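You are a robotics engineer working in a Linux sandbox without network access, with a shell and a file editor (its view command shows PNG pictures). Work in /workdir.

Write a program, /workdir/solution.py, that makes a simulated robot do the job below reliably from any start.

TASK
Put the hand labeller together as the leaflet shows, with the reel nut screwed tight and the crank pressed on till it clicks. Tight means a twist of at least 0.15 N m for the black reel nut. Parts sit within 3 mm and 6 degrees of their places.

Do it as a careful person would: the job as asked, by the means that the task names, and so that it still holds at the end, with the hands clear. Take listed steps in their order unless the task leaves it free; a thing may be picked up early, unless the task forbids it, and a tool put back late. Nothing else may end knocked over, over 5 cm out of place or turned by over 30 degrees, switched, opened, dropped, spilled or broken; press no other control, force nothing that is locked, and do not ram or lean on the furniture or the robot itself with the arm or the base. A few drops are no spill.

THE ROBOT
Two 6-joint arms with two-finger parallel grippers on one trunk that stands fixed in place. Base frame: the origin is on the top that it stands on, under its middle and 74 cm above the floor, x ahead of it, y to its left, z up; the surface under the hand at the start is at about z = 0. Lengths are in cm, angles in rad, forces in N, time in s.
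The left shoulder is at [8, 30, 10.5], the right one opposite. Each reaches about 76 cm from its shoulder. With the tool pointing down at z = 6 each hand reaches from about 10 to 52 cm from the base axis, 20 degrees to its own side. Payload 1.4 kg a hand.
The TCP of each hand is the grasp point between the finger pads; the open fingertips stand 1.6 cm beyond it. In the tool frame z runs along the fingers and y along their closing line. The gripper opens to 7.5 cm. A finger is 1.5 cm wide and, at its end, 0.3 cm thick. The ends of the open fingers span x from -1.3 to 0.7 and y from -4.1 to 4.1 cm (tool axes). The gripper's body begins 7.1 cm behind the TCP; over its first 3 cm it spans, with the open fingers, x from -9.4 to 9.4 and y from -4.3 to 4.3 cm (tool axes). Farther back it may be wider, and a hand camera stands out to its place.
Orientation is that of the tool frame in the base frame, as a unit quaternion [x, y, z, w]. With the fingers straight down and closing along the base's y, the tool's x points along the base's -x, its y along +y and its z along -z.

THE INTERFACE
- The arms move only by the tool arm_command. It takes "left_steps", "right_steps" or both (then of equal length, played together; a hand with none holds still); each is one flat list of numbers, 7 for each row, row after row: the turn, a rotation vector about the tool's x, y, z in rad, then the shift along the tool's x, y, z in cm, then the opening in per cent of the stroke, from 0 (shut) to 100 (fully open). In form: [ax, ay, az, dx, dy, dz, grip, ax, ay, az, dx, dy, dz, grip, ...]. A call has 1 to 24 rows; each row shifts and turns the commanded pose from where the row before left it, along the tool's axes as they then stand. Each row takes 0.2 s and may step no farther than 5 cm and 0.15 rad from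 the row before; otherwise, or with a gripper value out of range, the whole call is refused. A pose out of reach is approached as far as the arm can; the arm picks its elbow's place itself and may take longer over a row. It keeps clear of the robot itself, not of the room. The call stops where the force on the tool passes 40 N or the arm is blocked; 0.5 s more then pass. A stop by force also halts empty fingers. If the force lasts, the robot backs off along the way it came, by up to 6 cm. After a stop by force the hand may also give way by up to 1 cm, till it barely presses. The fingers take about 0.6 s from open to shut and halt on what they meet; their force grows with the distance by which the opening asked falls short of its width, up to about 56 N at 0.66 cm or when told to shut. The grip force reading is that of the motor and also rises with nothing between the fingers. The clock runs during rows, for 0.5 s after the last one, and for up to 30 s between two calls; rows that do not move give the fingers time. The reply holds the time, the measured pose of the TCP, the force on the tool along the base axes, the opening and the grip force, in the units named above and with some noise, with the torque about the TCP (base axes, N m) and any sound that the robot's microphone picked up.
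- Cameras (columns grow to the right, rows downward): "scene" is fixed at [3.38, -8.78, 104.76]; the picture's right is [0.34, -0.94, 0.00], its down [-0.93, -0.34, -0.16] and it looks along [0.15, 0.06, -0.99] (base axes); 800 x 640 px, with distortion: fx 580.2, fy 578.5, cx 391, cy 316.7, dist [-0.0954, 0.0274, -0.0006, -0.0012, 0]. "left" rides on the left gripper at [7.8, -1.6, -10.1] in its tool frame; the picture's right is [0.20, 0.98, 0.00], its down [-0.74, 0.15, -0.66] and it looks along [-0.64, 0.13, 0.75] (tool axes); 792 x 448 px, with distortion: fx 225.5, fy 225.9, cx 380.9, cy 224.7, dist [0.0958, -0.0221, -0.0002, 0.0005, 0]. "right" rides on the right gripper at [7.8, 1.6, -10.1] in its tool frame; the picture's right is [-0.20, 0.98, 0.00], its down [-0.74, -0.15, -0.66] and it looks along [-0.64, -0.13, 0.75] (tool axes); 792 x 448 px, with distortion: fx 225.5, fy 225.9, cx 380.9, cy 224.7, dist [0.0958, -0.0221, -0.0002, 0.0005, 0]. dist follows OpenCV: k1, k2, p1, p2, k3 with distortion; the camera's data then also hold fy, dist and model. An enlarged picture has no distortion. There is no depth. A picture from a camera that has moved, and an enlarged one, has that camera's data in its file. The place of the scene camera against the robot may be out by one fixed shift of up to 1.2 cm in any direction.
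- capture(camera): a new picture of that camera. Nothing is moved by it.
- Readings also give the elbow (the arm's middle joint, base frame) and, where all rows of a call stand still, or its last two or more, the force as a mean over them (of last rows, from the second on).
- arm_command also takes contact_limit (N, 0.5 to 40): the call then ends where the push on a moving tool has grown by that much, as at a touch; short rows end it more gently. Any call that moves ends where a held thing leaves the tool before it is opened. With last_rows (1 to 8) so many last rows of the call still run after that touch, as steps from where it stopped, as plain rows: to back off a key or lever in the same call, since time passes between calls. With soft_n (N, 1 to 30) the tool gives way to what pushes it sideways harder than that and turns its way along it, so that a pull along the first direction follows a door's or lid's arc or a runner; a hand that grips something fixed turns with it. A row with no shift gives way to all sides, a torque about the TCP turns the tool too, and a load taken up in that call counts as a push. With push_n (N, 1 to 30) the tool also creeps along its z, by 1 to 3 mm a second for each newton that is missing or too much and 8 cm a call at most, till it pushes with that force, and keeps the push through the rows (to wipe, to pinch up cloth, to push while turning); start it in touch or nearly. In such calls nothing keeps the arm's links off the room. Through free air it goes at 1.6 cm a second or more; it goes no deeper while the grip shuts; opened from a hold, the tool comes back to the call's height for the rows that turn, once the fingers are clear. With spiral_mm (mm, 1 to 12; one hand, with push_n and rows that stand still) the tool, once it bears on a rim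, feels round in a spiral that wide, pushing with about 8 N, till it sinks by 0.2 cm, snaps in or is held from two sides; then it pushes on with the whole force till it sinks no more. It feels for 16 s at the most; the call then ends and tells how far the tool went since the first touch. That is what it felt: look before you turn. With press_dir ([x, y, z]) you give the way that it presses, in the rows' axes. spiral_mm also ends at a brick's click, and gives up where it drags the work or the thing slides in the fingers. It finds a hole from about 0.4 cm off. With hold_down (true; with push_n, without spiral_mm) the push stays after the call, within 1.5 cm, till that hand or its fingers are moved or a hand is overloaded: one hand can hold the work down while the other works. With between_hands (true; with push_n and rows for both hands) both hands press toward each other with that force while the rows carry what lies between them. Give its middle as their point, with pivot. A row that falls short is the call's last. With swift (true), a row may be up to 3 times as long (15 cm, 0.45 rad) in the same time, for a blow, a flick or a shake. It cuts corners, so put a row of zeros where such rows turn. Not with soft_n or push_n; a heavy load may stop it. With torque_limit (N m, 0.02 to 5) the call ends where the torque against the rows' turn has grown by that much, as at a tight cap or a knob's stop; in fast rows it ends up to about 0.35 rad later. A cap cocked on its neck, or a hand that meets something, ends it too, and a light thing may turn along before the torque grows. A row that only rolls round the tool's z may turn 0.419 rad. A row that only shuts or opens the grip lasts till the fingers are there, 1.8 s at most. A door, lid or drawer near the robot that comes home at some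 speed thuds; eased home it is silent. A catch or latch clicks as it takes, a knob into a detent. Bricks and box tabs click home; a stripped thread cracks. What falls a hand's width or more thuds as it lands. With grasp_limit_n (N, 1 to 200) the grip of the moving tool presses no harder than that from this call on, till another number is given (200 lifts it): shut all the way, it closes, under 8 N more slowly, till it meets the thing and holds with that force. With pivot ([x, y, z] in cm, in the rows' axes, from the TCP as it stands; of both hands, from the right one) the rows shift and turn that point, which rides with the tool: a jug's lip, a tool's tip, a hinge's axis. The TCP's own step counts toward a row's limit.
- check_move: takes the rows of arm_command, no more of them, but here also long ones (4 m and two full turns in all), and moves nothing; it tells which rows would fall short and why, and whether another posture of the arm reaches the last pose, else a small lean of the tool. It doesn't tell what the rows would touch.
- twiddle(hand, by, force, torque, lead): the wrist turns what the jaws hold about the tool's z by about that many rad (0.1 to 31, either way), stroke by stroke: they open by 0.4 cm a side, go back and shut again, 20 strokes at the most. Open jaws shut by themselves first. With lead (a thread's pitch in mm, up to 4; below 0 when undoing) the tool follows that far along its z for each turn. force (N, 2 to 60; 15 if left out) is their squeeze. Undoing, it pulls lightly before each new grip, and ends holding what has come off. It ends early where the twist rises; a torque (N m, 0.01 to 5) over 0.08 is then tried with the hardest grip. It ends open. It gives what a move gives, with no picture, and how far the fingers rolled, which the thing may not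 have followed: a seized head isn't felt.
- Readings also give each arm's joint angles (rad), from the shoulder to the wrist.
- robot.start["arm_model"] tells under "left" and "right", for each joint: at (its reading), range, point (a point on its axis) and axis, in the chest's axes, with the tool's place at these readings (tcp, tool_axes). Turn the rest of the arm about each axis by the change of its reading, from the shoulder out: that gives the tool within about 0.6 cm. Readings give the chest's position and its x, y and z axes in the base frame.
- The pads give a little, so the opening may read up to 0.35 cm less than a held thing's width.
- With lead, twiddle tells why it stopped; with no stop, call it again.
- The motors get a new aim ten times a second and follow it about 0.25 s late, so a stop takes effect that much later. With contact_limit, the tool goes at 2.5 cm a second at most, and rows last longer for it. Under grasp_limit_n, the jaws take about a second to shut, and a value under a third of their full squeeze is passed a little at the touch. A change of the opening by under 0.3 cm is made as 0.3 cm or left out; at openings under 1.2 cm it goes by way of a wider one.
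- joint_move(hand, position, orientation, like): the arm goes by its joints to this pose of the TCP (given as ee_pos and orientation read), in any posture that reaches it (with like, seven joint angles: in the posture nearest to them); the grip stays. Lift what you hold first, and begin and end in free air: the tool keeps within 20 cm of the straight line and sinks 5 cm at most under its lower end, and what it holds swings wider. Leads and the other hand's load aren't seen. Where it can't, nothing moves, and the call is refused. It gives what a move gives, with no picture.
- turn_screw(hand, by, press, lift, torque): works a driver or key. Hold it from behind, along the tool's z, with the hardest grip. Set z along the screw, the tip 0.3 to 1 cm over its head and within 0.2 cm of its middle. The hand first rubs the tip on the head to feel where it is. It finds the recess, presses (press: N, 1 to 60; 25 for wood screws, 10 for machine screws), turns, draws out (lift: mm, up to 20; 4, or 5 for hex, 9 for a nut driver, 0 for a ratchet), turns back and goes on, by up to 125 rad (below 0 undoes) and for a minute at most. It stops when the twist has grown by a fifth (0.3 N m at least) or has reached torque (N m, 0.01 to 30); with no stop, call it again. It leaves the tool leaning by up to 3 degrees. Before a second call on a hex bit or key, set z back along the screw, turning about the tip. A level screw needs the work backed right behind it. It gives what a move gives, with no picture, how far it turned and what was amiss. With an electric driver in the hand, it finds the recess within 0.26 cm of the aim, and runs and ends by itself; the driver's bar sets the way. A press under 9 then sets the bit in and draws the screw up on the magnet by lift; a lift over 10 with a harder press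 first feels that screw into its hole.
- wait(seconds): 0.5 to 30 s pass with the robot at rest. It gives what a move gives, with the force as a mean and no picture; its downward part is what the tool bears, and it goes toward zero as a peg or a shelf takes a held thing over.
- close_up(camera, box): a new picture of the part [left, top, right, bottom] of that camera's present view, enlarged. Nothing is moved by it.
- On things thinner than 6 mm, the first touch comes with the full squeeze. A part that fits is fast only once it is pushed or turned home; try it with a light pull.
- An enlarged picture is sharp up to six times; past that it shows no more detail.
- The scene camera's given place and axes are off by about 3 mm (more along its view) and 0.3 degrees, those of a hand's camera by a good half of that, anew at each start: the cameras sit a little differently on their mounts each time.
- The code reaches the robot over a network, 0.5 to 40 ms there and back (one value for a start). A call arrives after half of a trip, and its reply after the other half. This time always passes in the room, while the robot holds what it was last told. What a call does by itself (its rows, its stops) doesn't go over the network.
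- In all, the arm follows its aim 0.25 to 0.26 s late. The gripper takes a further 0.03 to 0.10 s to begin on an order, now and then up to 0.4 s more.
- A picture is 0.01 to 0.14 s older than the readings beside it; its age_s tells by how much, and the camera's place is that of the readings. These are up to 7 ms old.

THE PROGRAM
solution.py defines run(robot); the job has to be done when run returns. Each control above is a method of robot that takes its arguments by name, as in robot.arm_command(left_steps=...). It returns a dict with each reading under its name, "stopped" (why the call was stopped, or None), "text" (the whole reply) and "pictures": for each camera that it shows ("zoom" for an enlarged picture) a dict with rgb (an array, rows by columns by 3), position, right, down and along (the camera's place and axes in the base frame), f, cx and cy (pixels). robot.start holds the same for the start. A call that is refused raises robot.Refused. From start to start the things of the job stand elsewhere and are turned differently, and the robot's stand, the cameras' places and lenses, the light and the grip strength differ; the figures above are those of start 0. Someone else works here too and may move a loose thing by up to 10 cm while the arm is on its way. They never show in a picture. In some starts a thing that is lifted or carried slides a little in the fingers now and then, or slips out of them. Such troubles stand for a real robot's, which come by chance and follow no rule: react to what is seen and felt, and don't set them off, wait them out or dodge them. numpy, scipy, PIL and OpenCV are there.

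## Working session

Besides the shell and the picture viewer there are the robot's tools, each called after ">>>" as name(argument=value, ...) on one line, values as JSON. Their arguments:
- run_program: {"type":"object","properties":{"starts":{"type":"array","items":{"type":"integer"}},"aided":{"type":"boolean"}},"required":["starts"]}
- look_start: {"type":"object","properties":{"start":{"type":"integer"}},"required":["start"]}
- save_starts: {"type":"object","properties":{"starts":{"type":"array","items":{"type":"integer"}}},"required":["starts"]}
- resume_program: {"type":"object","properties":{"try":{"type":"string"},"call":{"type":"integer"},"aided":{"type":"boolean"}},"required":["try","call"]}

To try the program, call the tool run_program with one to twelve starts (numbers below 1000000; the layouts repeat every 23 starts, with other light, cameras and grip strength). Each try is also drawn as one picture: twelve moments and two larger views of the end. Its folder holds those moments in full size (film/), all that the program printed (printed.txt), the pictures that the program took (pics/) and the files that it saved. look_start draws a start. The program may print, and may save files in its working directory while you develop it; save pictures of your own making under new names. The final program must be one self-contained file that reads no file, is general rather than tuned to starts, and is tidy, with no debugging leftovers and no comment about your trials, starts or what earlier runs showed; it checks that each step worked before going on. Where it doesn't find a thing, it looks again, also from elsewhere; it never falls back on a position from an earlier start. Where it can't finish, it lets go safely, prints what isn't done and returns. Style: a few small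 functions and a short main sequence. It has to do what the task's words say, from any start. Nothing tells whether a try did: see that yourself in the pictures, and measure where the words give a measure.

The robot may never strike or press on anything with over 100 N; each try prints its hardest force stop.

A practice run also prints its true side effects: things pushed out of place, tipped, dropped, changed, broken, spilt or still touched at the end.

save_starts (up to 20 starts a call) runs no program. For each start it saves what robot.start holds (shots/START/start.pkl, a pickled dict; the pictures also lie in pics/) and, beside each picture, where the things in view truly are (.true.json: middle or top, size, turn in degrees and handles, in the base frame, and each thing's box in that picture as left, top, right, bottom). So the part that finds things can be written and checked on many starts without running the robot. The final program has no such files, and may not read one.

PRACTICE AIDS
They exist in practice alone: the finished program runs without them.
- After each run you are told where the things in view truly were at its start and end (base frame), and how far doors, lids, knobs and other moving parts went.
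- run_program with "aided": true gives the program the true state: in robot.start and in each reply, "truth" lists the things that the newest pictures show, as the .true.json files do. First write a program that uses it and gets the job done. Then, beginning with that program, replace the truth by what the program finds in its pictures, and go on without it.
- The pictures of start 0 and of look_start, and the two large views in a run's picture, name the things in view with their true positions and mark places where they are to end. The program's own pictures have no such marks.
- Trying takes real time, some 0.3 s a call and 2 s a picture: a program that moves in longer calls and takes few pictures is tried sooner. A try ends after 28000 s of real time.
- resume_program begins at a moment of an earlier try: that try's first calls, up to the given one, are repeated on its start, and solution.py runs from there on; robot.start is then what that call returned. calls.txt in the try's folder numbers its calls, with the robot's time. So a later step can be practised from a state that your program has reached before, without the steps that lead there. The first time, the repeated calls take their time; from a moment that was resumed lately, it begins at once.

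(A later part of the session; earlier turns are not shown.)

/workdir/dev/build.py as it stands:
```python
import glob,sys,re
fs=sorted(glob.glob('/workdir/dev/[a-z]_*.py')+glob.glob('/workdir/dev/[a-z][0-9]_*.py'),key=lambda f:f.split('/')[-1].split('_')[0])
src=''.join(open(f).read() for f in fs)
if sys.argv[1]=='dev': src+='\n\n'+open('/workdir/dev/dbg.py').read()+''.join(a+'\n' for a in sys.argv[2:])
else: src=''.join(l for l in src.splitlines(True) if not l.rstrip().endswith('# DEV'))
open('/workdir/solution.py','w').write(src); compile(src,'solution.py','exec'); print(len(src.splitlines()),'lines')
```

```bash
cd /workdir && cat dev/dbg.py && python3 dev/build.py final && python3 -m pyflakes solution.py; ls runs | tail -20
```

```text
import pickle,glob,sys,time,os
np.set_printoptions(precision=3,suppress=True,linewidth=200)
def overlay(view,items,gain=1.3,spacing=0.12,scale=1):
    im=np.clip(view.image*gain,0,255).astype(np.uint8).copy()
    if scale!=1: im=cv2.resize(im,None,fx=scale,fy=scale,interpolation=cv2.INTER_CUBIC)
    cols=[(255,0,255),(255,255,0),(0,255,255),(255,0,0)]
    for k,(shape,at) in enumerate(items):
        pts,_,_=contour(view,shape,at,spacing)
        for u in view.project(place(at,pts)):
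            u=(u+0.5)*scale-0.5
            cv2.circle(im,(int(round(u[0]*16)),int(round(u[1]*16))),8,cols[k%4],-1,cv2.LINE_AA,4)
    return im
def save(ims,out='/workdir/pics/s.png',cols=2,scale=1.0):
    sys.path.insert(0,'/workdir/dev'); import sheet; sheet.sheet(ims,out,cols,scale)
def ld(f): return pickle.load(open(f,'rb'))
def readpose(r,h): return pose(r[h+'_ee_pos'],Rotation.from_quat(r[h+'_orientation']).as_rotvec())
def fmt(p): return f"{p[:3,3].round(2)} {np.degrees(turn_of(p)).round(1)}"
def truth_of(s):
    import json
    d={}
    for f in sorted(glob.glob(f'/workdir/runs/007_start{s}/p*.pkl'))[:7]:
        for t in ld(f)['truth']: d[(t['name'],tuple(t['centre']))]=t
    for cam in ('scene','left','right'):
        for t in json.load(open(f'/workdir/shots/{s}/pics/000_{cam}.true.json'))['things']: d[(t['name'],tuple(t['centre']))]=t
    return list(d.values())
class _Log: f=None; n=0; calls=0; t=0; truth={}; keep=True; t0=time.time(); last=None
def note(*a):
    line=f'[{_Log.calls} t{_Log.t:.0f} r{time.time()-_Log.t0:.0f}] '+' '.join(str(x) for x in a)
    if _Log.f: _Log.f.write(line+'\n'); _Log.f.flush()
    else: print(line)
def picture(tag,views,items):
    if not _Log.f: return
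    os.makedirs('dbg',exist_ok=True)
    for k,v in enumerate(views):
        cv2.imwrite(f'dbg/{_Log.calls:04d}_{tag}{k}.jpg',overlay(v,items,1.15,0.2)[...,::-1],[1,85])
class Spy:
    def __init__(s,robot):
        s.robot=robot; s.start=robot.start; s.Refused=robot.Refused; _Log.f=open('log.txt','w'); s.raw=open('raw.txt','w'); s.eat(robot.start); _Log.t0=time.time()
    def eat(s,r):
        _Log.t=r.get('t',_Log.t)
        tr=r.get('truth')
        if tr:
            tr=tr['things'] if isinstance(tr,dict) else tr
            _Log.last=tr
            for t in tr: _Log.truth[t['name']]=t
    def __getattr__(s,name):
        def call(**k):
            r=getattr(s.robot,name)(**k); _Log.calls+=1; s.eat(r)
            o={a:(b if not a.endswith('_steps') else (len(b)//7,np.reshape(b,(-1,7))[:,:6].sum(0).round(2).tolist(),round(b[-1]))) for a,b in k.items()}
            h='left' if 'left_steps' in k or k.get('hand')=='left' else 'right'
            extra=[l for l in r['text'].split('\n') if not l.startswith(('left_','right_','t:','chest'))] if name!='close_up' else ''
            s.raw.write(f"{_Log.calls} {name} {o} "+(f"-> {r.get(h+'_ee_pos')} F{r.get(h+'_force')} T{r.get(h+'_wrist_torque')} w{r.get(h+'_width')} g{r.get(h+'_grasp_force')} {r['stopped']} {extra}" if name!='close_up' else '')+'\n'); s.raw.flush()
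            return r
        return call
def true_near(kind,p):
    c=[t for t in (_Log.last or []) if t['name'].split()[-1]==kind.name.split()[-1]]
    if not c: return ''
    t=min(c,key=lambda t:norm(np.array(t['centre'])-p)); return f"err{(p-t['centre']).round(2)} tilt {t['tilt']}"
def checkpoint(bench,tag=''):
    th=lambda t:(t.kind.name,t.at)
    st=dict(furniture=[(s.points,s.weight) for s in bench.furniture],camera=bench.camera,board=bench.board,base=bench.base,cov=bench.cov,loose=[th(t) for t in bench.loose],fitted=[th(t) for t in bench.fitted],
        arms=[dict(errors=a.model.errors,held=a.held and th(a.held),**{k:getattr(a,k) for k in ('mount','given_mount','slack','opening','hold','first_hold','motors','width','held_width')}) for a in bench.arms],calls=_Log.calls)
    os.makedirs('ck',exist_ok=True); pickle.dump(st,open(f'ck/{_Log.calls:04d}_{tag}.pkl'.replace(' ','_'),'wb'))
    if not os.path.exists('ck/start.pk'): pickle.dump(bench.robot.start,open('ck/start.pk','wb'))
def restore(robot,run,call):
    d=glob.glob(f'/workdir/runs/{run}*')[0]; st=ld(glob.glob(f'{d}/ck/{call:04d}_*')[0]); robot.start=ld(d+'/ck/start.pk')
    kinds={s.kind.name:s.kind for s in JOB}; th=lambda t:Thing(kinds[t[0]],t[1])
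    bench=Bench(robot); _Log.calls=st['calls']
    for k in ('camera','board','base','cov'): setattr(bench,k,st[k])
    bench.furniture=[Solid(*s) for s in st['furniture']] if 'furniture' in st else BOARD+SURROUNDINGS+moved(LEAFLET,pose((0,27.3,0)))
    robot.check_move=lambda **k:{'text':''}
    bench.loose=[th(t) for t in st['loose']]; bench.fitted=[th(t) for t in st['fitted']]
    for a,s in zip(bench.arms,st['arms']):
        a.model=Kinematics(a.hand,s.pop('errors')); h=s.pop('held'); a.held=h and th(h)
        for k,v in s.items(): setattr(a,k,v)
    return bench
def run_picture(run,call):
    import json
    from PIL import Image
    d=glob.glob(f'/workdir/runs/{run}*')[0]; ns=[int(l.split()[0]) for l in open(d+'/raw.txt') if ' close_up ' in l[:16]]
    f=sorted(glob.glob(d+'/pics/*_zoom.json'),key=lambda f:int(f.split('/')[-1].split('_')[0]))[ns.index(call)]
    p=json.load(open(f)); p['rgb']=np.array(Image.open(f[:-4]+'png').convert('RGB')); return p
def run_view(arm,run,call):
    p=run_picture(run,call); arm.motors=joints_for(arm.hand,camera_pose(p)@inv(arm.given_mount))[0]
    v=View(p,arm.tool@arm.mount,[(finger_shape(arm.width),arm.tool,0.12)]); v.tool=arm.tool; return v
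def last_bench(run,before=1e9):
    class R: start=None
    d=glob.glob(f'/workdir/runs/{run}*')[0]
    return restore(R(),run,max(n for n in (int(f.split('/')[-1][:4]) for f in glob.glob(d+'/ck/*.pkl')) if n<=before))
def words(r): return [l for l in r['text'].split('\n') if not l.startswith(('left_','right_','t:','chest'))]
DO=[]; OFFSET=np.zeros(3)
DROP=0; _dropped={}
def maybe_drop(arm,way):
    if not DROP or not arm.held or _dropped.get(arm.held.kind.name,0)>=DROP: return
    _dropped[arm.held.kind.name]=_dropped.get(arm.held.kind.name,0)+1
    s=np.random.default_rng().uniform(0.1,0.95); mid=way[1]+s*(way[-2]-way[1]); arm.follow([way[1],mid])
    name=arm.held.kind.name; note('DROP',name,arm.tool[:3,3].round(1)); arm.held=None; arm.opening=min(arm.width+2.5,STROKE)
    arm.follow([mid+0.15*(way[-2]-mid)+1e-3]); raise Trouble(f'dropped the {name}')
1715 lines
016_start7
017_start7
018_start7
019_start0
019_start1
019_start2
020_start1
021_start1
021_start2
022_start0
022_start2
022_start3
022_start5
023_start3
023_start4
024_start0
025_start0
025_start4
025_start5
025_start9
python3.13: No module named pyflakes
```

>>> run_program(starts=[1])

```text
start 1: the program ran to its end; ended at 833 s after 611 calls; force stops 0; side effects: none; picture: runs/026_start1/film.png
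truly, at the start (base frame, cm): labeller base middle [32.8, -8.6, 4.3], turned -90.0 degrees; grey reel hub middle [41.8, 23.7, 2.1], turned -118.0 degrees; ampoule label roll middle [34.2, 9.9, 1.9], turned -90.0 degrees; red reel cover middle [24.0, 22.3, 1.5], turned 38.0 degrees; white guide roller middle [21.0, -11.4, 2.2], turned 112.0 degrees; white guide roller middle [15.3, 6.3, 1.4], turned 102.0 degrees; steel peel plate middle [45.8, -14.5, 2.5], turned -90.0 degrees; blue take-up spool middle [30.6, -39.5, 2.3], turned 58.0 degrees; black drive drum middle [44.4, -22.0, 2.8], turned 82.0 degrees; orange ampoule nest middle [18.2, -22.1, 1.3], turned 170.0 degrees; black reel nut middle [47.6, 0.8, 1.5], turned 7.0 degrees; crank middle [32.1, -32.6, 1.8], turned 26.0 degrees; labeller work board middle [34.8, -8.6, 1.0], turned -90.0 degrees; labeller leaflet middle [62.5, -7.0, 13.3], turned -90.0 degrees; red tape gun middle [24.9, 68.5, 2.9], turned 0.0 degrees
truly, at the end (base frame, cm): labeller base middle [32.8, -8.6, 4.3], turned -90.0 degrees; grey reel hub middle [34.0, -0.8, 3.6], turned -164.0 degrees; ampoule label roll middle [34.0, -0.8, 3.7], turned -120.0 degrees; red reel cover middle [33.9, -0.8, 5.6], turned 23.0 degrees; white guide roller middle [31.0, -9.0, 3.7], turned 100.0 degrees; white guide roller middle [27.6, -5.0, 3.7], turned 121.0 degrees; steel peel plate middle [28.8, -12.3, 4.0], turned 91.0 degrees; blue take-up spool middle [37.0, -8.6, 3.8], turned 103.0 degrees; black drive drum middle [35.8, -15.4, 4.3], turned 135.0 degrees; orange ampoule nest middle [28.8, -17.9, 3.1], turned -90.0 degrees; black reel nut middle [33.9, -0.8, 6.9], turned -143.0 degrees; crank middle [35.8, -17.1, 7.1], turned -90.0 degrees
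Trouble: the red cover isn't where it was
```

```bash
cd /workdir && cp solution.py fallback_026.py && python3 dev/build.py dev && cat dev/l.sh && ls /tmp/l.sh
```

```text
1854 lines
#!/bin/bash
# l.sh RUN from to [exclude]
awk -v a=$2 -v b=$3 '{n=substr($1,2)+0} n>=a && n<=b' /workdir/runs/$1/log.txt | grep -v "${4:-travel\|mount}" | sed 's/stopped in row \([0-9]*\).*tool got/STOP\1/; s/  */ /g; s/\[ /[/g; s/ \]/]/g; s/-0\. /0 /g; s/0\. /0 /g; s/ r[0-9]*\]/]/' | cut -c1-${5:-190}
/tmp/l.sh
```

View /workdir/runs/026_start1/film.png

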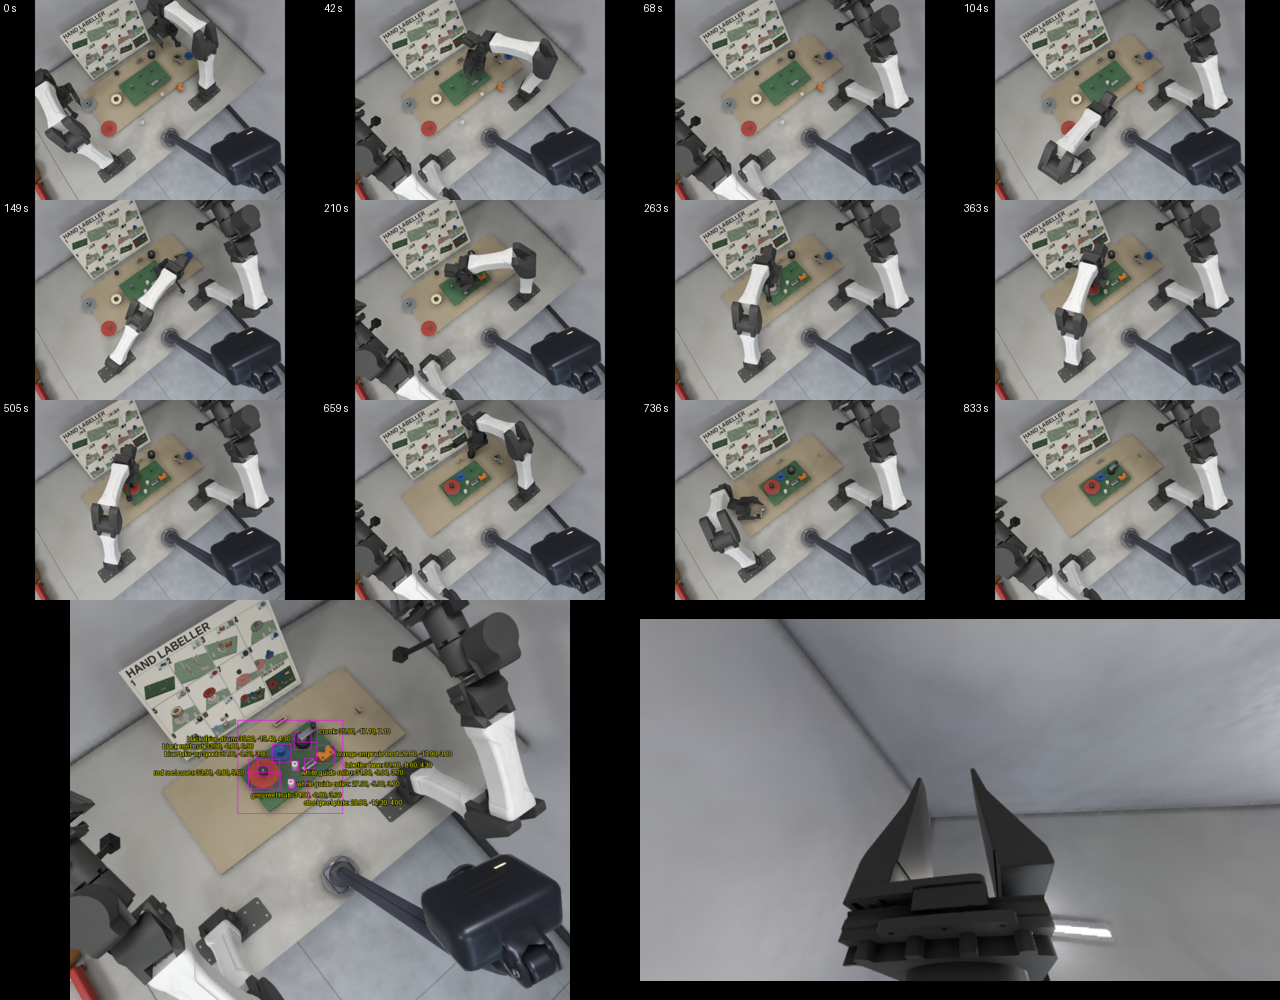

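>>> run_program(starts=[0,4,9,6], aided=true)

```text
start 0: the program ran to its end; ended at 794 s after 553 calls; force stops 0; side effects: none; picture: runs/027_start0/film.png
truly, at the start (base frame, cm): labeller base middle [28.6, 4.4, 4.3], turned -89.0 degrees; grey reel hub middle [28.6, 34.9, 2.1], turned 35.0 degrees; ampoule label roll middle [39.4, 22.7, 1.9], turned -20.0 degrees; red reel cover middle [11.9, 13.0, 1.1], turned 162.0 degrees; white guide roller middle [14.0, 31.3, 1.4], turned 13.0 degrees; white guide roller middle [16.1, -5.1, 2.2], turned 174.0 degrees; steel peel plate middle [41.7, -1.5, 2.5], turned -89.0 degrees; blue take-up spool middle [38.6, -21.1, 2.3], turned -54.0 degrees; black drive drum middle [39.3, -14.0, 2.8], turned -89.0 degrees; orange ampoule nest middle [9.0, -11.6, 0.8], turned 116.0 degrees; black reel nut middle [39.3, 3.4, 1.5], turned -45.0 degrees; crank middle [29.4, -30.2, 1.1], turned 23.0 degrees; labeller work board middle [30.6, 4.4, 1.0], turned -89.0 degrees; labeller leaflet middle [57.5, 3.0, 13.3], turned -90.0 degrees
truly, at the end (base frame, cm): labeller base middle [28.7, 4.4, 4.3], turned -89.0 degrees; grey reel hub middle [29.8, 12.2, 3.6], turned -6.0 degrees; ampoule label roll middle [29.7, 12.2, 3.7], turned -60.0 degrees; red reel cover middle [29.8, 12.2, 5.6], turned 174.0 degrees; white guide roller middle [23.5, 7.9, 3.7], turned 165.0 degrees; white guide roller middle [26.8, 3.9, 3.7], turned 143.0 degrees; steel peel plate middle [24.7, 0.7, 4.0], turned -90.0 degrees; blue take-up spool middle [32.8, 4.4, 3.8], turned -16.0 degrees; black drive drum middle [31.7, -2.4, 4.3], turned 59.0 degrees; orange ampoule nest middle [24.7, -4.9, 3.1], turned -89.0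 degrees; black reel nut middle [29.8, 12.2, 6.9], turned -151.0 degrees; crank middle [31.7, -4.2, 7.1], turned -92.0 degrees

start 4: the program ran to its end; ended at 802 s after 609 calls; force stops 0; side effects: none; picture: runs/027_start4/film.png
truly, at the start (base frame, cm): labeller base middle [32.9, -9.6, 4.3], turned -90.0 degrees; grey reel hub middle [50.3, 19.9, 2.1], turned 106.0 degrees; ampoule label roll middle [34.5, 8.9, 1.9], turned -90.0 degrees; red reel cover middle [24.3, 20.6, 1.5], turned 41.0 degrees; white guide roller middle [13.6, -7.4, 1.4], turned 14.0 degrees; white guide roller middle [29.8, -37.8, 2.2], turned 102.0 degrees; steel peel plate middle [45.9, -15.7, 2.5], turned -90.0 degrees; blue take-up spool middle [44.2, -39.6, 2.3], turned 92.0 degrees; black drive drum middle [48.2, -25.1, 2.8], turned -172.0 degrees; orange ampoule nest middle [20.7, -33.8, 1.6], turned 126.0 degrees; black reel nut middle [49.4, -7.3, 1.5], turned 51.0 degrees; crank middle [30.6, -27.0, 1.8], turned -106.0 degrees; labeller work board middle [34.9, -9.6, 1.0], turned -90.0 degrees; labeller leaflet middle [62.5, -12.0, 13.3], turned -90.0 degrees; red tape gun middle [24.9, 63.5, 2.9], turned 0.0 degrees
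truly, at the end (base frame, cm): labeller base middle [32.9, -9.6, 4.3], turned -90.0 degrees; grey reel hub middle [34.2, -1.8, 3.6], turned 78.0 degrees; ampoule label roll middle [34.1, -1.9, 3.7], turned -134.0 degrees; red reel cover middle [34.1, -1.8, 5.6], turned 6.0 degrees; white guide roller middle [31.1, -10.0, 3.7], turned -12.0 degrees; white guide roller middle [27.8, -5.9, 3.7], turned 166.0 degrees; steel peel plate middle [28.9, -13.2, 4.0], turned 90.0 degrees; blue take-up spool middle [37.1, -9.6, 3.8], turned 141.0 degrees; black drive drum middle [35.9, -16.4, 4.3], turned -76.0 degrees; orange ampoule nest middle [28.8, -18.7, 3.1], turned -90.0 degrees; black reel nut middle [34.1, -1.8, 6.9], turned -77.0 degrees; crank middle [35.8, -18.2, 7.1], turned -91.0 degrees
Trouble: the arm doesn't get there

start 9: the program ran to its end; ended at 1120 s after 890 calls; force stops 0; side effects: none; picture: runs/027_start9/film.png
truly, at the start (base frame, cm): labeller base middle [28.0, 13.0, 4.3], turned -90.0 degrees; grey reel hub middle [40.9, 39.8, 2.1], turned -90.0 degrees; ampoule label roll middle [42.0, 13.5, 1.9], turned 173.0 degrees; red reel cover middle [5.1, 15.7, 0.7], turned -158.0 degrees; white guide roller middle [8.5, 5.8, 1.4], turned -96.0 degrees; white guide roller middle [13.5, 6.0, 0.9], turned 90.0 degrees; steel peel plate middle [41.0, 7.0, 2.5], turned -90.0 degrees; blue take-up spool middle [31.9, -19.2, 2.3], turned 15.0 degrees; black drive drum middle [36.6, -4.0, 2.8], turned 2.0 degrees; orange ampoule nest middle [15.6, -17.7, 1.6], turned 135.0 degrees; black reel nut middle [35.6, 29.6, 1.5], turned -135.0 degrees; crank middle [29.5, -11.8, 2.8], turned -90.0 degrees; labeller work board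 middle [30.0, 13.0, 1.0], turned -90.0 degrees; labeller leaflet middle [57.3, 11.6, 13.3], turned -91.0 degrees
truly, at the end (base frame, cm): labeller base middle [28.2, 13.0, 4.3], turned -90.0 degrees; grey reel hub middle [29.3, 20.8, 3.6], turned -123.0 degrees; ampoule label roll middle [29.3, 20.7, 3.7], turned 118.0 degrees; red reel cover middle [29.3, 20.8, 5.6], turned 116.0 degrees; white guide roller middle [26.3, 12.6, 3.7], turned -20.0 degrees; white guide roller middle [22.9, 16.6, 3.7], turned -70.0 degrees; steel peel plate middle [24.2, 9.4, 4.0], turned -90.0 degrees; blue take-up spool middle [32.3, 13.0, 3.8], turned 48.0 degrees; black drive drum middle [31.2, 6.2, 4.3], turned 4.0 degrees; orange ampoule nest middle [24.1, 3.8, 3.1], turned -90.0 degrees; black reel nut middle [29.3, 20.8, 6.9], turned -144.0 degrees; crank middle [31.1, 4.4, 7.1], turned -90.0 degrees
Trouble: the orange nest doesn't sit on its place
Trouble: the arm doesn't get there
Trouble: the orange nest doesn't go on
Trouble: the orange nest isn't where it was

start 6: the program ran to its end; ended at 745 s after 514 calls; force stops 0; side effects: none; picture: runs/027_start6/film.png
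truly, at the start (base frame, cm): labeller base middle [33.0, 8.0, 4.3], turned -90.0 degrees; grey reel hub middle [32.9, 40.4, 2.1], turned -70.0 degrees; ampoule label roll middle [34.5, 26.5, 1.9], turned -90.0 degrees; red reel cover middle [11.0, 14.7, 0.7], turned -115.0 degrees; white guide roller middle [16.1, -2.5, 1.4], turned -172.0 degrees; white guide roller middle [12.5, 1.7, 1.4], turned 33.0 degrees; steel peel plate middle [46.0, 2.0, 2.5], turned -90.0 degrees; blue take-up spool middle [47.5, -25.6, 2.1], turned -149.0 degrees; black drive drum middle [37.7, -11.7, 2.8], turned 42.0 degrees; orange ampoule nest middle [28.2, -24.2, 1.6], turned 33.0 degrees; black reel nut middle [41.9, 29.0, 1.5], turned 87.0 degrees; crank middle [30.8, -10.6, 1.8], turned -87.0 degrees; labeller work board middle [35.0, 8.0, 1.0], turned -90.0 degrees; labeller leaflet middle [62.1, 8.2, 13.3], turned -89.0 degrees
truly, at the end (base frame, cm): labeller base middle [33.0, 8.0, 4.3], turned -90.0 degrees; grey reel hub middle [34.2, 15.8, 3.6], turned -116.0 degrees; ampoule label roll middle [34.2, 15.9, 3.7], turned -67.0 degrees; red reel cover middle [34.2, 15.8, 5.6], turned -64.0 degrees; white guide roller middle [27.8, 11.6, 3.7], turned -142.0 degrees; white guide roller middle [31.2, 7.6, 3.7], turned 109.0 degrees; steel peel plate middle [29.0, 4.4, 4.0], turned -90.0 degrees; blue take-up spool middle [37.2, 8.0, 3.8], turned -70.0 degrees; black drive drum middle [36.0, 1.2, 4.3], turned 116.0 degrees; orange ampoule nest middle [28.9, -1.2, 3.1], turned -90.0 degrees; black reel nut middle [34.2, 15.8, 6.9], turned 31.0 degrees; crank middle [36.0, -0.6, 7.1], turned -90.0 degrees
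Trouble: the white roller isn't where it was
```

```bash
cd /workdir && grep -n "TROUBLE\|plan " runs/027_start9/log.txt | cut -c1-150; grep -n "TROUBLE" runs/027_start4/log.txt runs/027_start6/log.txt | cut -c1-150
```

```text
41:[88 t62 r144] plan white roller cost 0.9 left lean 0 grip 1.8 seat tilt 6
55:[159 t149 r235] plan white roller cost 11.7 right lean 94 grip 1.8 HALT [ 24.  -25.4   0.9] [  0.  127.3 127.3] tilt 2
67:[178 t223 r258] plan white roller cost 4.1 right lean 59 grip 1.8 seat tilt 31
81:[214 t261 r295] plan orange nest cost 7.5 right lean 59 grip 4.4 seat tilt 31
84:[222 t266 r301] plan orange nest cost 34.8 left lean 59 grip 4.4 seat tilt 35
123:[308 t353 r403] TROUBLE the orange nest doesn't sit on its place
126:[316 t362 r411] plan orange nest cost 1.6 left lean 0 grip 4.4 seat tilt 2
129:[318 t367 r414] plan orange nest cost 1.4 left lean 0 grip 4.4 seat tilt 17
139:[337 t386 r439] TROUBLE the arm doesn't get there
175:[504 t516 r667] TROUBLE the orange nest doesn't go on
181:[520 t538 r690] plan orange nest cost 2.2 left lean 0 grip 4.4 seat tilt 0
186:[528 t544 r697] TROUBLE the orange nest isn't where it was
194:[542 t567 r725] plan orange nest cost 1.6 left lean 0 grip 4.4 seat tilt 0
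209:[564 t611 r757] plan peel plate cost 1.4 left lean 10 grip 0.3 seat tilt 10
223:[584 t635 r783] plan grey hub cost 1.1 left lean 10 grip 2.4 seat tilt 10
237:[608 t664 r814] plan label roll cost 1.3 left lean 0 grip 5.8 seat tilt 1
256:[643 t700 r854] plan red cover cost 1.0 left lean 0 grip 2.4 seat tilt 1
271:[666 t727 r887] plan black nut cost 1.4 left lean 0 grip 2.6 seat tilt 3
314:[791 t969 r1223] plan blue spool cost 2.0 right lean 30 grip 2.2 seat tilt 30
331:[820 t1005 r1262] plan black drum cost 2.3 left lean 20 grip 1.0 seat tilt 21
351:[849 t1051 r1318] plan crank cost 2.1 left lean 10 grip 2.2 seat tilt 10
runs/027_start4/log.txt:72:[113 t136 r138] TROUBLE the arm doesn't get there
runs/027_start6/log.txt:44:[57 t82 r81] TROUBLE the white roller isn't where it was
```

```bash
cd /workdir && /tmp/l.sh 027_start9 214 400 "mount" 230
```

```text
[214 t261] plan orange nest cost 7.5 right lean 59 grip 4.4 seat tilt 31
[214 t261] travel right 2 [0.85 0.26 1.95 1.47 -0.05 0.06]
[216 t266] measure orange nest flat 0.41 free 0.68 seen 92 [14.4 -18.86 1.06] free-flat [-0.03 0.09 0.01 -0.16 -0.06 -0.39] err[-0.63 -0.6 -0.6] tilt 0
[222 t266] plan orange nest cost 34.8 left lean 59 grip 4.4 seat tilt 35
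[222 t266] travel right 0 [-0.1 -0.7 1.7 0.2 0 0.]
[224 t274] travel left 0 [-1.11 0.63 1.43 0.9 0.6 -1.97]
[227 t282] measure orange nest flat 0.51 free 0.27 seen 67 [14.81 -18.83 1.44] free-flat [-0.05 0.17 0.01 -0.27 0.06 -0.58] err[-0.23 -0.57 -0.16] tilt 0
[229 t283] measure orange nest flat 0.44 free 0.27 seen 66 [14.7 -18.85 1.45] free-flat [-0.04 0.17 0.01 -0.29 0.11 -0.61] err[-0.33 -0.59 -0.15] tilt 0
[231 t285] measure orange nest flat 0.43 free 0.26 seen 67 [14.66 -18.89 1.44] free-flat [-0.04 0.17 0.01 -0.28 0.13 -0.61] err[-0.37 -0.63 -0.16] tilt 0
[232 t288] gripped 4.35 30.5 [0 0 0 0.05 0.06 0.01]
[234 t290] load plain 0.39 free 0.48 seen 51 w 4.35 plain [0 0 0 -0.02 0.01 -0.] free [0 -0.03 0 -0.35 0 0.38] err[-0.36 -0.43 -0.58] tilt 0
[235 t290] travel left 0 [-1.4 -0.01 2.24 0.66 -0.96 -1.27]
[238 t294] load plain 0.53 free 0.59 seen 61 w 4.35 plain [0 0 0 0 0 -0.01] free [0.01 -0.03 0 -0.03 -0.02 -0.06] err[0.6 -0.01 -0.63] tilt 88
[238 t294] sight left score 0.67 seen 1314 reach 0.5 chi 1 [-0.01 -0.06 -0.03] [-0.1 0 0.]
[242 t296] load plain 0.48 free 0.65 seen 65 w 4.35 plain [0 0 0 0 0 0.01] free [-0.01 0 0 -0.24 0 0.33] err[1. 0.08 -0.63] tilt 86
[242 t296] sight left score 0.66 seen 1172 reach 0.5 chi 1 [0 -0.02 0.01] [-0.1 -0.1 0.]
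[250 t304] down 8 True [0 -0.03 0.01 0.34 0.19 1.34] [0.7, -0.3, -0.7]
[251 t305] down 8 True [0.01 -0.04 0 0.49 0.24 1.31] [1.0, 1.0, 0.0]
[254 t306] load plain 0.59 free 0.61 seen 38 w 4.35 plain [0 0 0 -0.01 0 0.02] free [0 -0.01 0 -0.08 -0.01 0.09] err[1.13 0 -0.66] tilt 87
[254 t306] sight left score 0.68 seen 1140 reach 0.5 chi 1 [0 0.01 -0.01] [-0.1 -0.1 0.1]
[261 t313] down 8 True [0.01 -0.02 0.01 0.24 -0.03 1.35] [0.2, 0.1, -0.4]
[262 t314] down 8 True [0 -0.01 0 0.18 -0.13 1.36] [-0.3, -1.8, -0.5]
[267 t317] load plain 0.59 free 0.59 seen 37 w 4.35 plain [0 0 0 -0.01 0 0.02] free [0 -0.01 0 -0.07 0 0.08] err[1.03 0.01 -0.65] tilt 87
[267 t317] sight left score 0.66 seen 1150 reach 0.5 chi 3 [0.09 -0.01 -0.04] [0 -0.2 -0.1]
[275 t324] down 8 True [0 -0.03 0.01 0.41 0.07 1.33] [0.6, -0.6, -1.3]
[276 t326] down 8 True [0 -0.03 0 0.35 0.05 1.33] [0.3, -0.1, -0.4]
[279 t327] load plain 0.60 free 0.60 seen 37 w 4.35 plain [0 0 0 -0.01 0 0.02] free [0 -0.01 0 -0.05 -0.01 0.06] err[1.05 0.01 -0.69] tilt 87
[279 t327] sight left score 0.67 seen 1141 reach 0.5 chi 6 [0.03 -0.05 -0.05] [-0.3 -0.3 -0.]
[281 t330] down 8 True [0 -0.02 0 0.2 0.19 1.33] [0.3, 0.2, -1.9]
[282 t331] down 8 True [0.01 -0.03 0.01 0.37 0.06 1.3] [0.3, 3.7, 0.1]
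[285 t332] load plain 0.56 free 0.60 seen 38 w 4.35 plain [0 0 0 -0.01 0.01 0.02] free [0 -0.02 0 -0.08 0.01 0.08] err[1.09 0.03 -0.63] tilt 86
[285 t332] sight left score 0.67 seen 1142 reach 0.5 chi 1 [0.01 -0.01 0.03] [0 0.1 0.]
[287 t335] down 8 True [0 -0.03 0 0.48 0.1 1.32] [0.6, -0.3, -0.7]
[288 t336] down 8 True [0 -0.05 0.01 0.51 0.06 1.3] [-0.6, -1.8, -0.2]
[291 t337] load plain 0.58 free 0.78 seen 116 w 4.35 plain [0 0 0 -0.01 0 0.02] free [0 -0.04 0 -0.32 0 0.43] err[1.52 0.03 -0.62] tilt 87
[291 t337] sight left score 0.64 seen 1146 reach 0.5 chi 3 [-0.02 -0.03 0.05] [-0.2 0.2 0.]
[293 t340] down 8 True [0 -0.02 0.01 0.2 0.08 1.3] [-0.1, 1.7, -1.9]
[294 t342] down 8 True [0 -0.01 0 0.15 0.04 1.31] [-0.1, -0.8, 0.4]
[299 t344] load plain 0.72 free 0.77 seen 64 w 4.35 plain [0 0 0 -0.01 -0.01 0.02] free [0 0 0 -0.03 -0.01 0.04] err[1.44 0.02 -0.71] tilt 84
[299 t344] sight left score 0.66 seen 1193 reach 0.5 chi 1 [0.01 -0.02 0.] [0 0.1 -0.1]
[305 t350] down 8 False [0.01 0 0 -0.05 0.2 0.08] [-1.5, -0.4, 4.9]
[308 t353] on pin orange nest 0.54 [0 -0.03 -0.02 0.08 0.23 1.08] err[1.99 -0.04 0.38] tilt 90
[308 t353] TROUBLE the orange nest doesn't sit on its place
[312 t357] travel left 0 [0.1 -0.7 1.7 0.2 0 0.]
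[315 t362] base [28.06 13.09 1.1] [0.1 -0.2 -90.1] 0.55
[316 t362] plan orange nest cost 1.6 left lean 0 grip 4.4 seat tilt 2
[316 t362] travel left 0 [-0.87 0.26 1.62 1.25 0 -0.85]
[318 t367] measure orange nest flat 0.31 free 0.45 seen 161 [23.33 4.17 3.89] free-flat [0.01 -0.29 0 -0.23 0.1 1.61] err[1.09 0.06 0.85] tilt 90
[318 t367] plan orange nest cost 1.4 left lean 0 grip 4.4 seat tilt 17
[318 t367] travel left 0 [-1.02 0.09 1.78 1.12 -0.23 -1.]
[320 t369] measure orange nest flat 0.37 free 0.51 seen 214 [22.67 4.2 4.3] free-flat [0 -0.13 0 0.32 0.01 2.02] err[0.57 0.11 1.29] tilt 90
[322 t370] measure orange nest flat 0.14 free 0.47 seen 187 [22.56 4.11 4.29] free-flat [-0.01 -0.13 0 0.11 -0.01 2.02] err[0.46 0.02 1.28] tilt 90
[324 t372] measure orange nest flat 0.32 free 0.38 seen 186 [22.52 4.16 4.21] free-flat [0 -0.12 0 0.08 0.04 1.94] err[0.43 0.06 1.21] tilt 90
[325 t375] gripped 4.32 30.4 [0 0 0 0.01 0.08 -0.04]
[327 t377] load plain 0.47 free 0.48 seen 153 w 4.32 plain [0 0.01 0 -0.05 0 0.03] free [0 -0.01 0 -0.24 -0.01 0.25] err[0.39 0.02 1.26] tilt 90
[327 t377] travel left 0 [-0.87 0.29 1.72 1.14 0.01 -0.87]
[330 t378] load plain 0.51 free 0.55 seen 148 w 4.32 plain [0 0.01 0 -0.04 0 0.02] free [0 0.05 0 -0.26 0 0.4] err[0.47 0.03 1.2] tilt 84
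[330 t378] sight left score 0.63 seen 1054 reach 2.2 chi 0 [0.05 -0.02 -0.05] [-0.1 0 -0.]
[337 t386] TROUBLE the arm doesn't get there
[341 t390] travel left 0 [0.1 -0.1 1.8 1.3 0 0.]
[344 t393] base [28.03 13.06 1.12] [0.1 -0.1 -90.] 0.59
[345 t393] travel left 0 [-0.87 0.29 1.72 1.14 0.01 -0.87]
[348 t396] load plain 0.16 free 0.48 seen 158 w 4.32 plain [0 0 0 -0.02 0 -0.03] free [0.02 -0.13 0.02 0.1 -0.04 0.04] err[0.76 0.11 0.39] tilt 56
[348 t396] sight left score 0.67 seen 935 reach 2.2 chi 1 [-0.07 0.06 0.] [0 0.1 0.]
[357 t403] load plain 0.49 free 0.52 seen 169 w 4.32 plain [0 0 0 0 0.01 0.01] free [0 -0.06 -0.01 -0.06 0.01 -0.05] err[0.93 0.13 0.33] tilt 46
[357 t403] sight left score 0.70 seen 817 reach 0.5 chi 6 [0 0.15 -0.01] [0.2 -0.1 0.2]
[365 t410] down 8 True [0 0.04 0 -0.81 0.2 1.53] [-2.1, 0.8, -0.4]
[366 t412] down 8 True [0 0.06 0 -1.11 0.25 1.3] [-1.7, 1.5, -0.6]
[367 t413] down 8 True [0 0.06 0 -1.21 0.25 1.14] [-0.1, -0.3, 0.8]
[368 t415] down 8 True [-0.01 0.06 0 -1.28 0.24 1.11] [-1.6, 1.3, 0.4]
[377 t420] load plain 0.48 free 0.51 seen 166 w 4.32 plain [0 0.01 0 0 0 0.01] free [0 -0.05 -0.01 -0.06 0.01 -0.05] err[0.93 0.1 0.25] tilt 46
[377 t420] sight left score 0.71 seen 821 reach 0.5 chi 9 [-0.02 0.13 -0.01] [0.4 0.2 -0.1]
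[385 t428] down 8 True [0.01 0.04 0 -0.63 0.18 1.67] [-2.1, 0.3, 0.1]
[394 t433] load plain 0.48 free 0.52 seen 166 w 4.32 plain [0 0.01 0 0.01 0 -0.] free [0 -0.05 -0.01 -0.03 0.01 -0.08] err[1.01 0.11 0.25] tilt 47
[394 t433] sight left score 0.71 seen 825 reach 0.5 chi 11 [-0.04 0.15 -0.03] [0.4 0.2 0.]
```

```bash
cd /workdir && /tmp/l.sh 027_start9 0 90 "mount\|travel\|sight" 200 | head -30; ls runs/027_start9/dbg | head -80 | tr '\n' ' '; cat dev/show.py
```

```text
[3 t8] board [29.11 13.43 0.06] [-0.1 1.2 -90.] 0.69
[3 t8] leaflet [1.27 27.66 0.06] [0.5 0.3 -0.2] 0.67
[5 t8] base [26.96 13.48 1.12] [0.1 -0.1 -89.9] 0.63
[19 t35] errors left [0.1 0.4 -0.1 0.6 0.9 -1.5 0 0.1 0.5 1. 0.1 -1.1] [-0.04 0.01 0.06] [0.02 0 0.] 0.14 [28. 13.11 1.1] [0 0 -90.4]
[33 t62] errors right [-0.8 0.2 -0.1 -1.1 -3.3 -0.6 0 0.1 0.4 1.2 -0.2 -0.8] [0.05 -0.01 0.02] [0.13 -0.06 0.01] 0.15 [28.05 13.07 1.1] [0 0 -90.]
[35 t62] search red cover 0.81 [5.1 15.66 0.25] [-0.3 -0.6 -5.3] err[-0.01 -0.04 0.25] tilt 0
[36 t62] search blue spool 0.71 [32.12 -19.41 0.64] [-0.7 -0.5 12.3] err[0.2 -0.19 -0.21] tilt 0
[37 t62] search orange nest 0.69 [15.51 -17.6 1.87] [-42.1 -100.9 100.1] err[-0.67 -0.46 0.26] tilt 0
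[38 t62] search grey hub 0.75 [41.1 39.94 0.66] [-0.4 -0.6 -11.4] err[0.19 0.15 -0.14] tilt 0
[40 t62] search label roll 0.81 [42.3 13.58 0.67] [0.1 -1.4 -3.2] err[0.27 0.08 -0.13] tilt 0
[41 t62] search black drum 0.79 [36.93 -4.07 0.42] [-0.5 -0.5 -1.8] err[0.31 -0.05 -0.38] tilt 0
[45 t62] search crank 0.55 [29.69 -10.11 0.41] [0.1 0.7 -90.2] err[0.2 -0.08 -0.4] tilt 0
[49 t62] search black nut 0.68 [35.81 29.7 0.64] [-2.1 -1.7 7.6] err[0.19 0.12 -0.21] tilt 0
[50 t62] search white roller 0.73 [12.14 5.97 1.09] [65.2 64.1 71.7] err[0.03 -0.05 0.35] tilt 90
[51 t62] search white roller 0.86 [8.61 6.03 0.29] [4. -4.5 -0.7] err[0 0.13 0.29] tilt 0
[52 t62] plate 0.65 [-0.01 -0.01 -0.] [0 -0.1 0.3] err[0.18 0.02 -0.] tilt 0
[88 t62] plan white roller cost 0.9 left lean 0 grip 1.8 seat tilt 6
0011_base0.jpg 0014_base0.jpg 0016_base0.jpg 0018_base0.jpg 0025_base0.jpg 0028_base0.jpg 0030_base0.jpg 0032_base0.jpg 0035_find0.jpg 0036_find0.jpg 0037_find0.jpg 0038_find0.jpg 0040_find0.jpg 0041_find0.jpg 0042_find0.jpg 0046_find0.jpg 0050_find0.jpg 0051_find0.jpg 0052_plate0.jpg 0091_measure0.jpg 0094_measure0.jpg 0097_measure0.jpg 0101_load0.jpg 0104_base0.jpg 0104_base1.jpg 0104_load0.jpg 0107_base0.jpg 0107_base1.jpg 0107_load0.jpg 0112_pin0.jpg 0163_measure0.jpg 0165_measure0.jpg 0167_measure0.jpg 0170_load0.jpg 0172_load0.jpg 0181_measure0.jpg 0183_measure0.jpg 0186_measure0.jpg 0189_load0.jpg 0193_base0.jpg 0193_base1.jpg 0193_load0.jpg 0196_base0.jpg 0196_base1.jpg 0196_load0.jpg 0207_pin0.jpg 0216_measure0.jpg 0227_measure0.jpg 0229_measure0.jpg 0231_measure0.jpg 0234_load0.jpg 0238_base0.jpg 0238_base1.jpg 0238_load0.jpg 0242_base0.jpg 0242_base1.jpg 0242_load0.jpg 0254_base0.jpg 0254_base1.jpg 0254_load0.jpg 0267_base0.jpg 0267_base1.jpg 0267_load0.jpg 0279_base0.jpg 0279_base1.jpg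 0279_load0.jpg 0285_base0.jpg 0285_base1.jpg 0285_load0.jpg 0291_base0.jpg 0291_base1.jpg 0291_load0.jpg 0299_base0.jpg 0299_base1.jpg 0299_load0.jpg 0308_pin0.jpg 0318_measure0.jpg 0320_measure0.jpg 0322_measure0.jpg 0324_measure0.jpg import sys,glob,cv2
sys.path.insert(0,'/workdir/dev'); import sheet
run=glob.glob(f'/workdir/runs/{sys.argv[1]}*')[0]; fs=[]
for p in sys.argv[2:]:
    if p.startswith('x'): continue
    fs+=sorted(glob.glob(f'{run}/dbg/*{p}*'))
sc=[float(a[1:]) for a in sys.argv[2:] if a.startswith('x')] or [.6]
ims=[]
for f in fs:
    im=cv2.imread(f)[...,::-1].copy(); cv2.putText(im,f.split('/')[-1],(5,25),0,.8,(255,255,0),2); ims.append(im)
sheet.sheet(ims,'/workdir/pics/s.png',3 if sc[0]<.7 else 2,sc[0]); print(len(ims))
```

```bash
cd /workdir && python3 dev/show.py 027_start9 0037 0216 0227 0231 0234 0238_load x.55
```

```text
6
```

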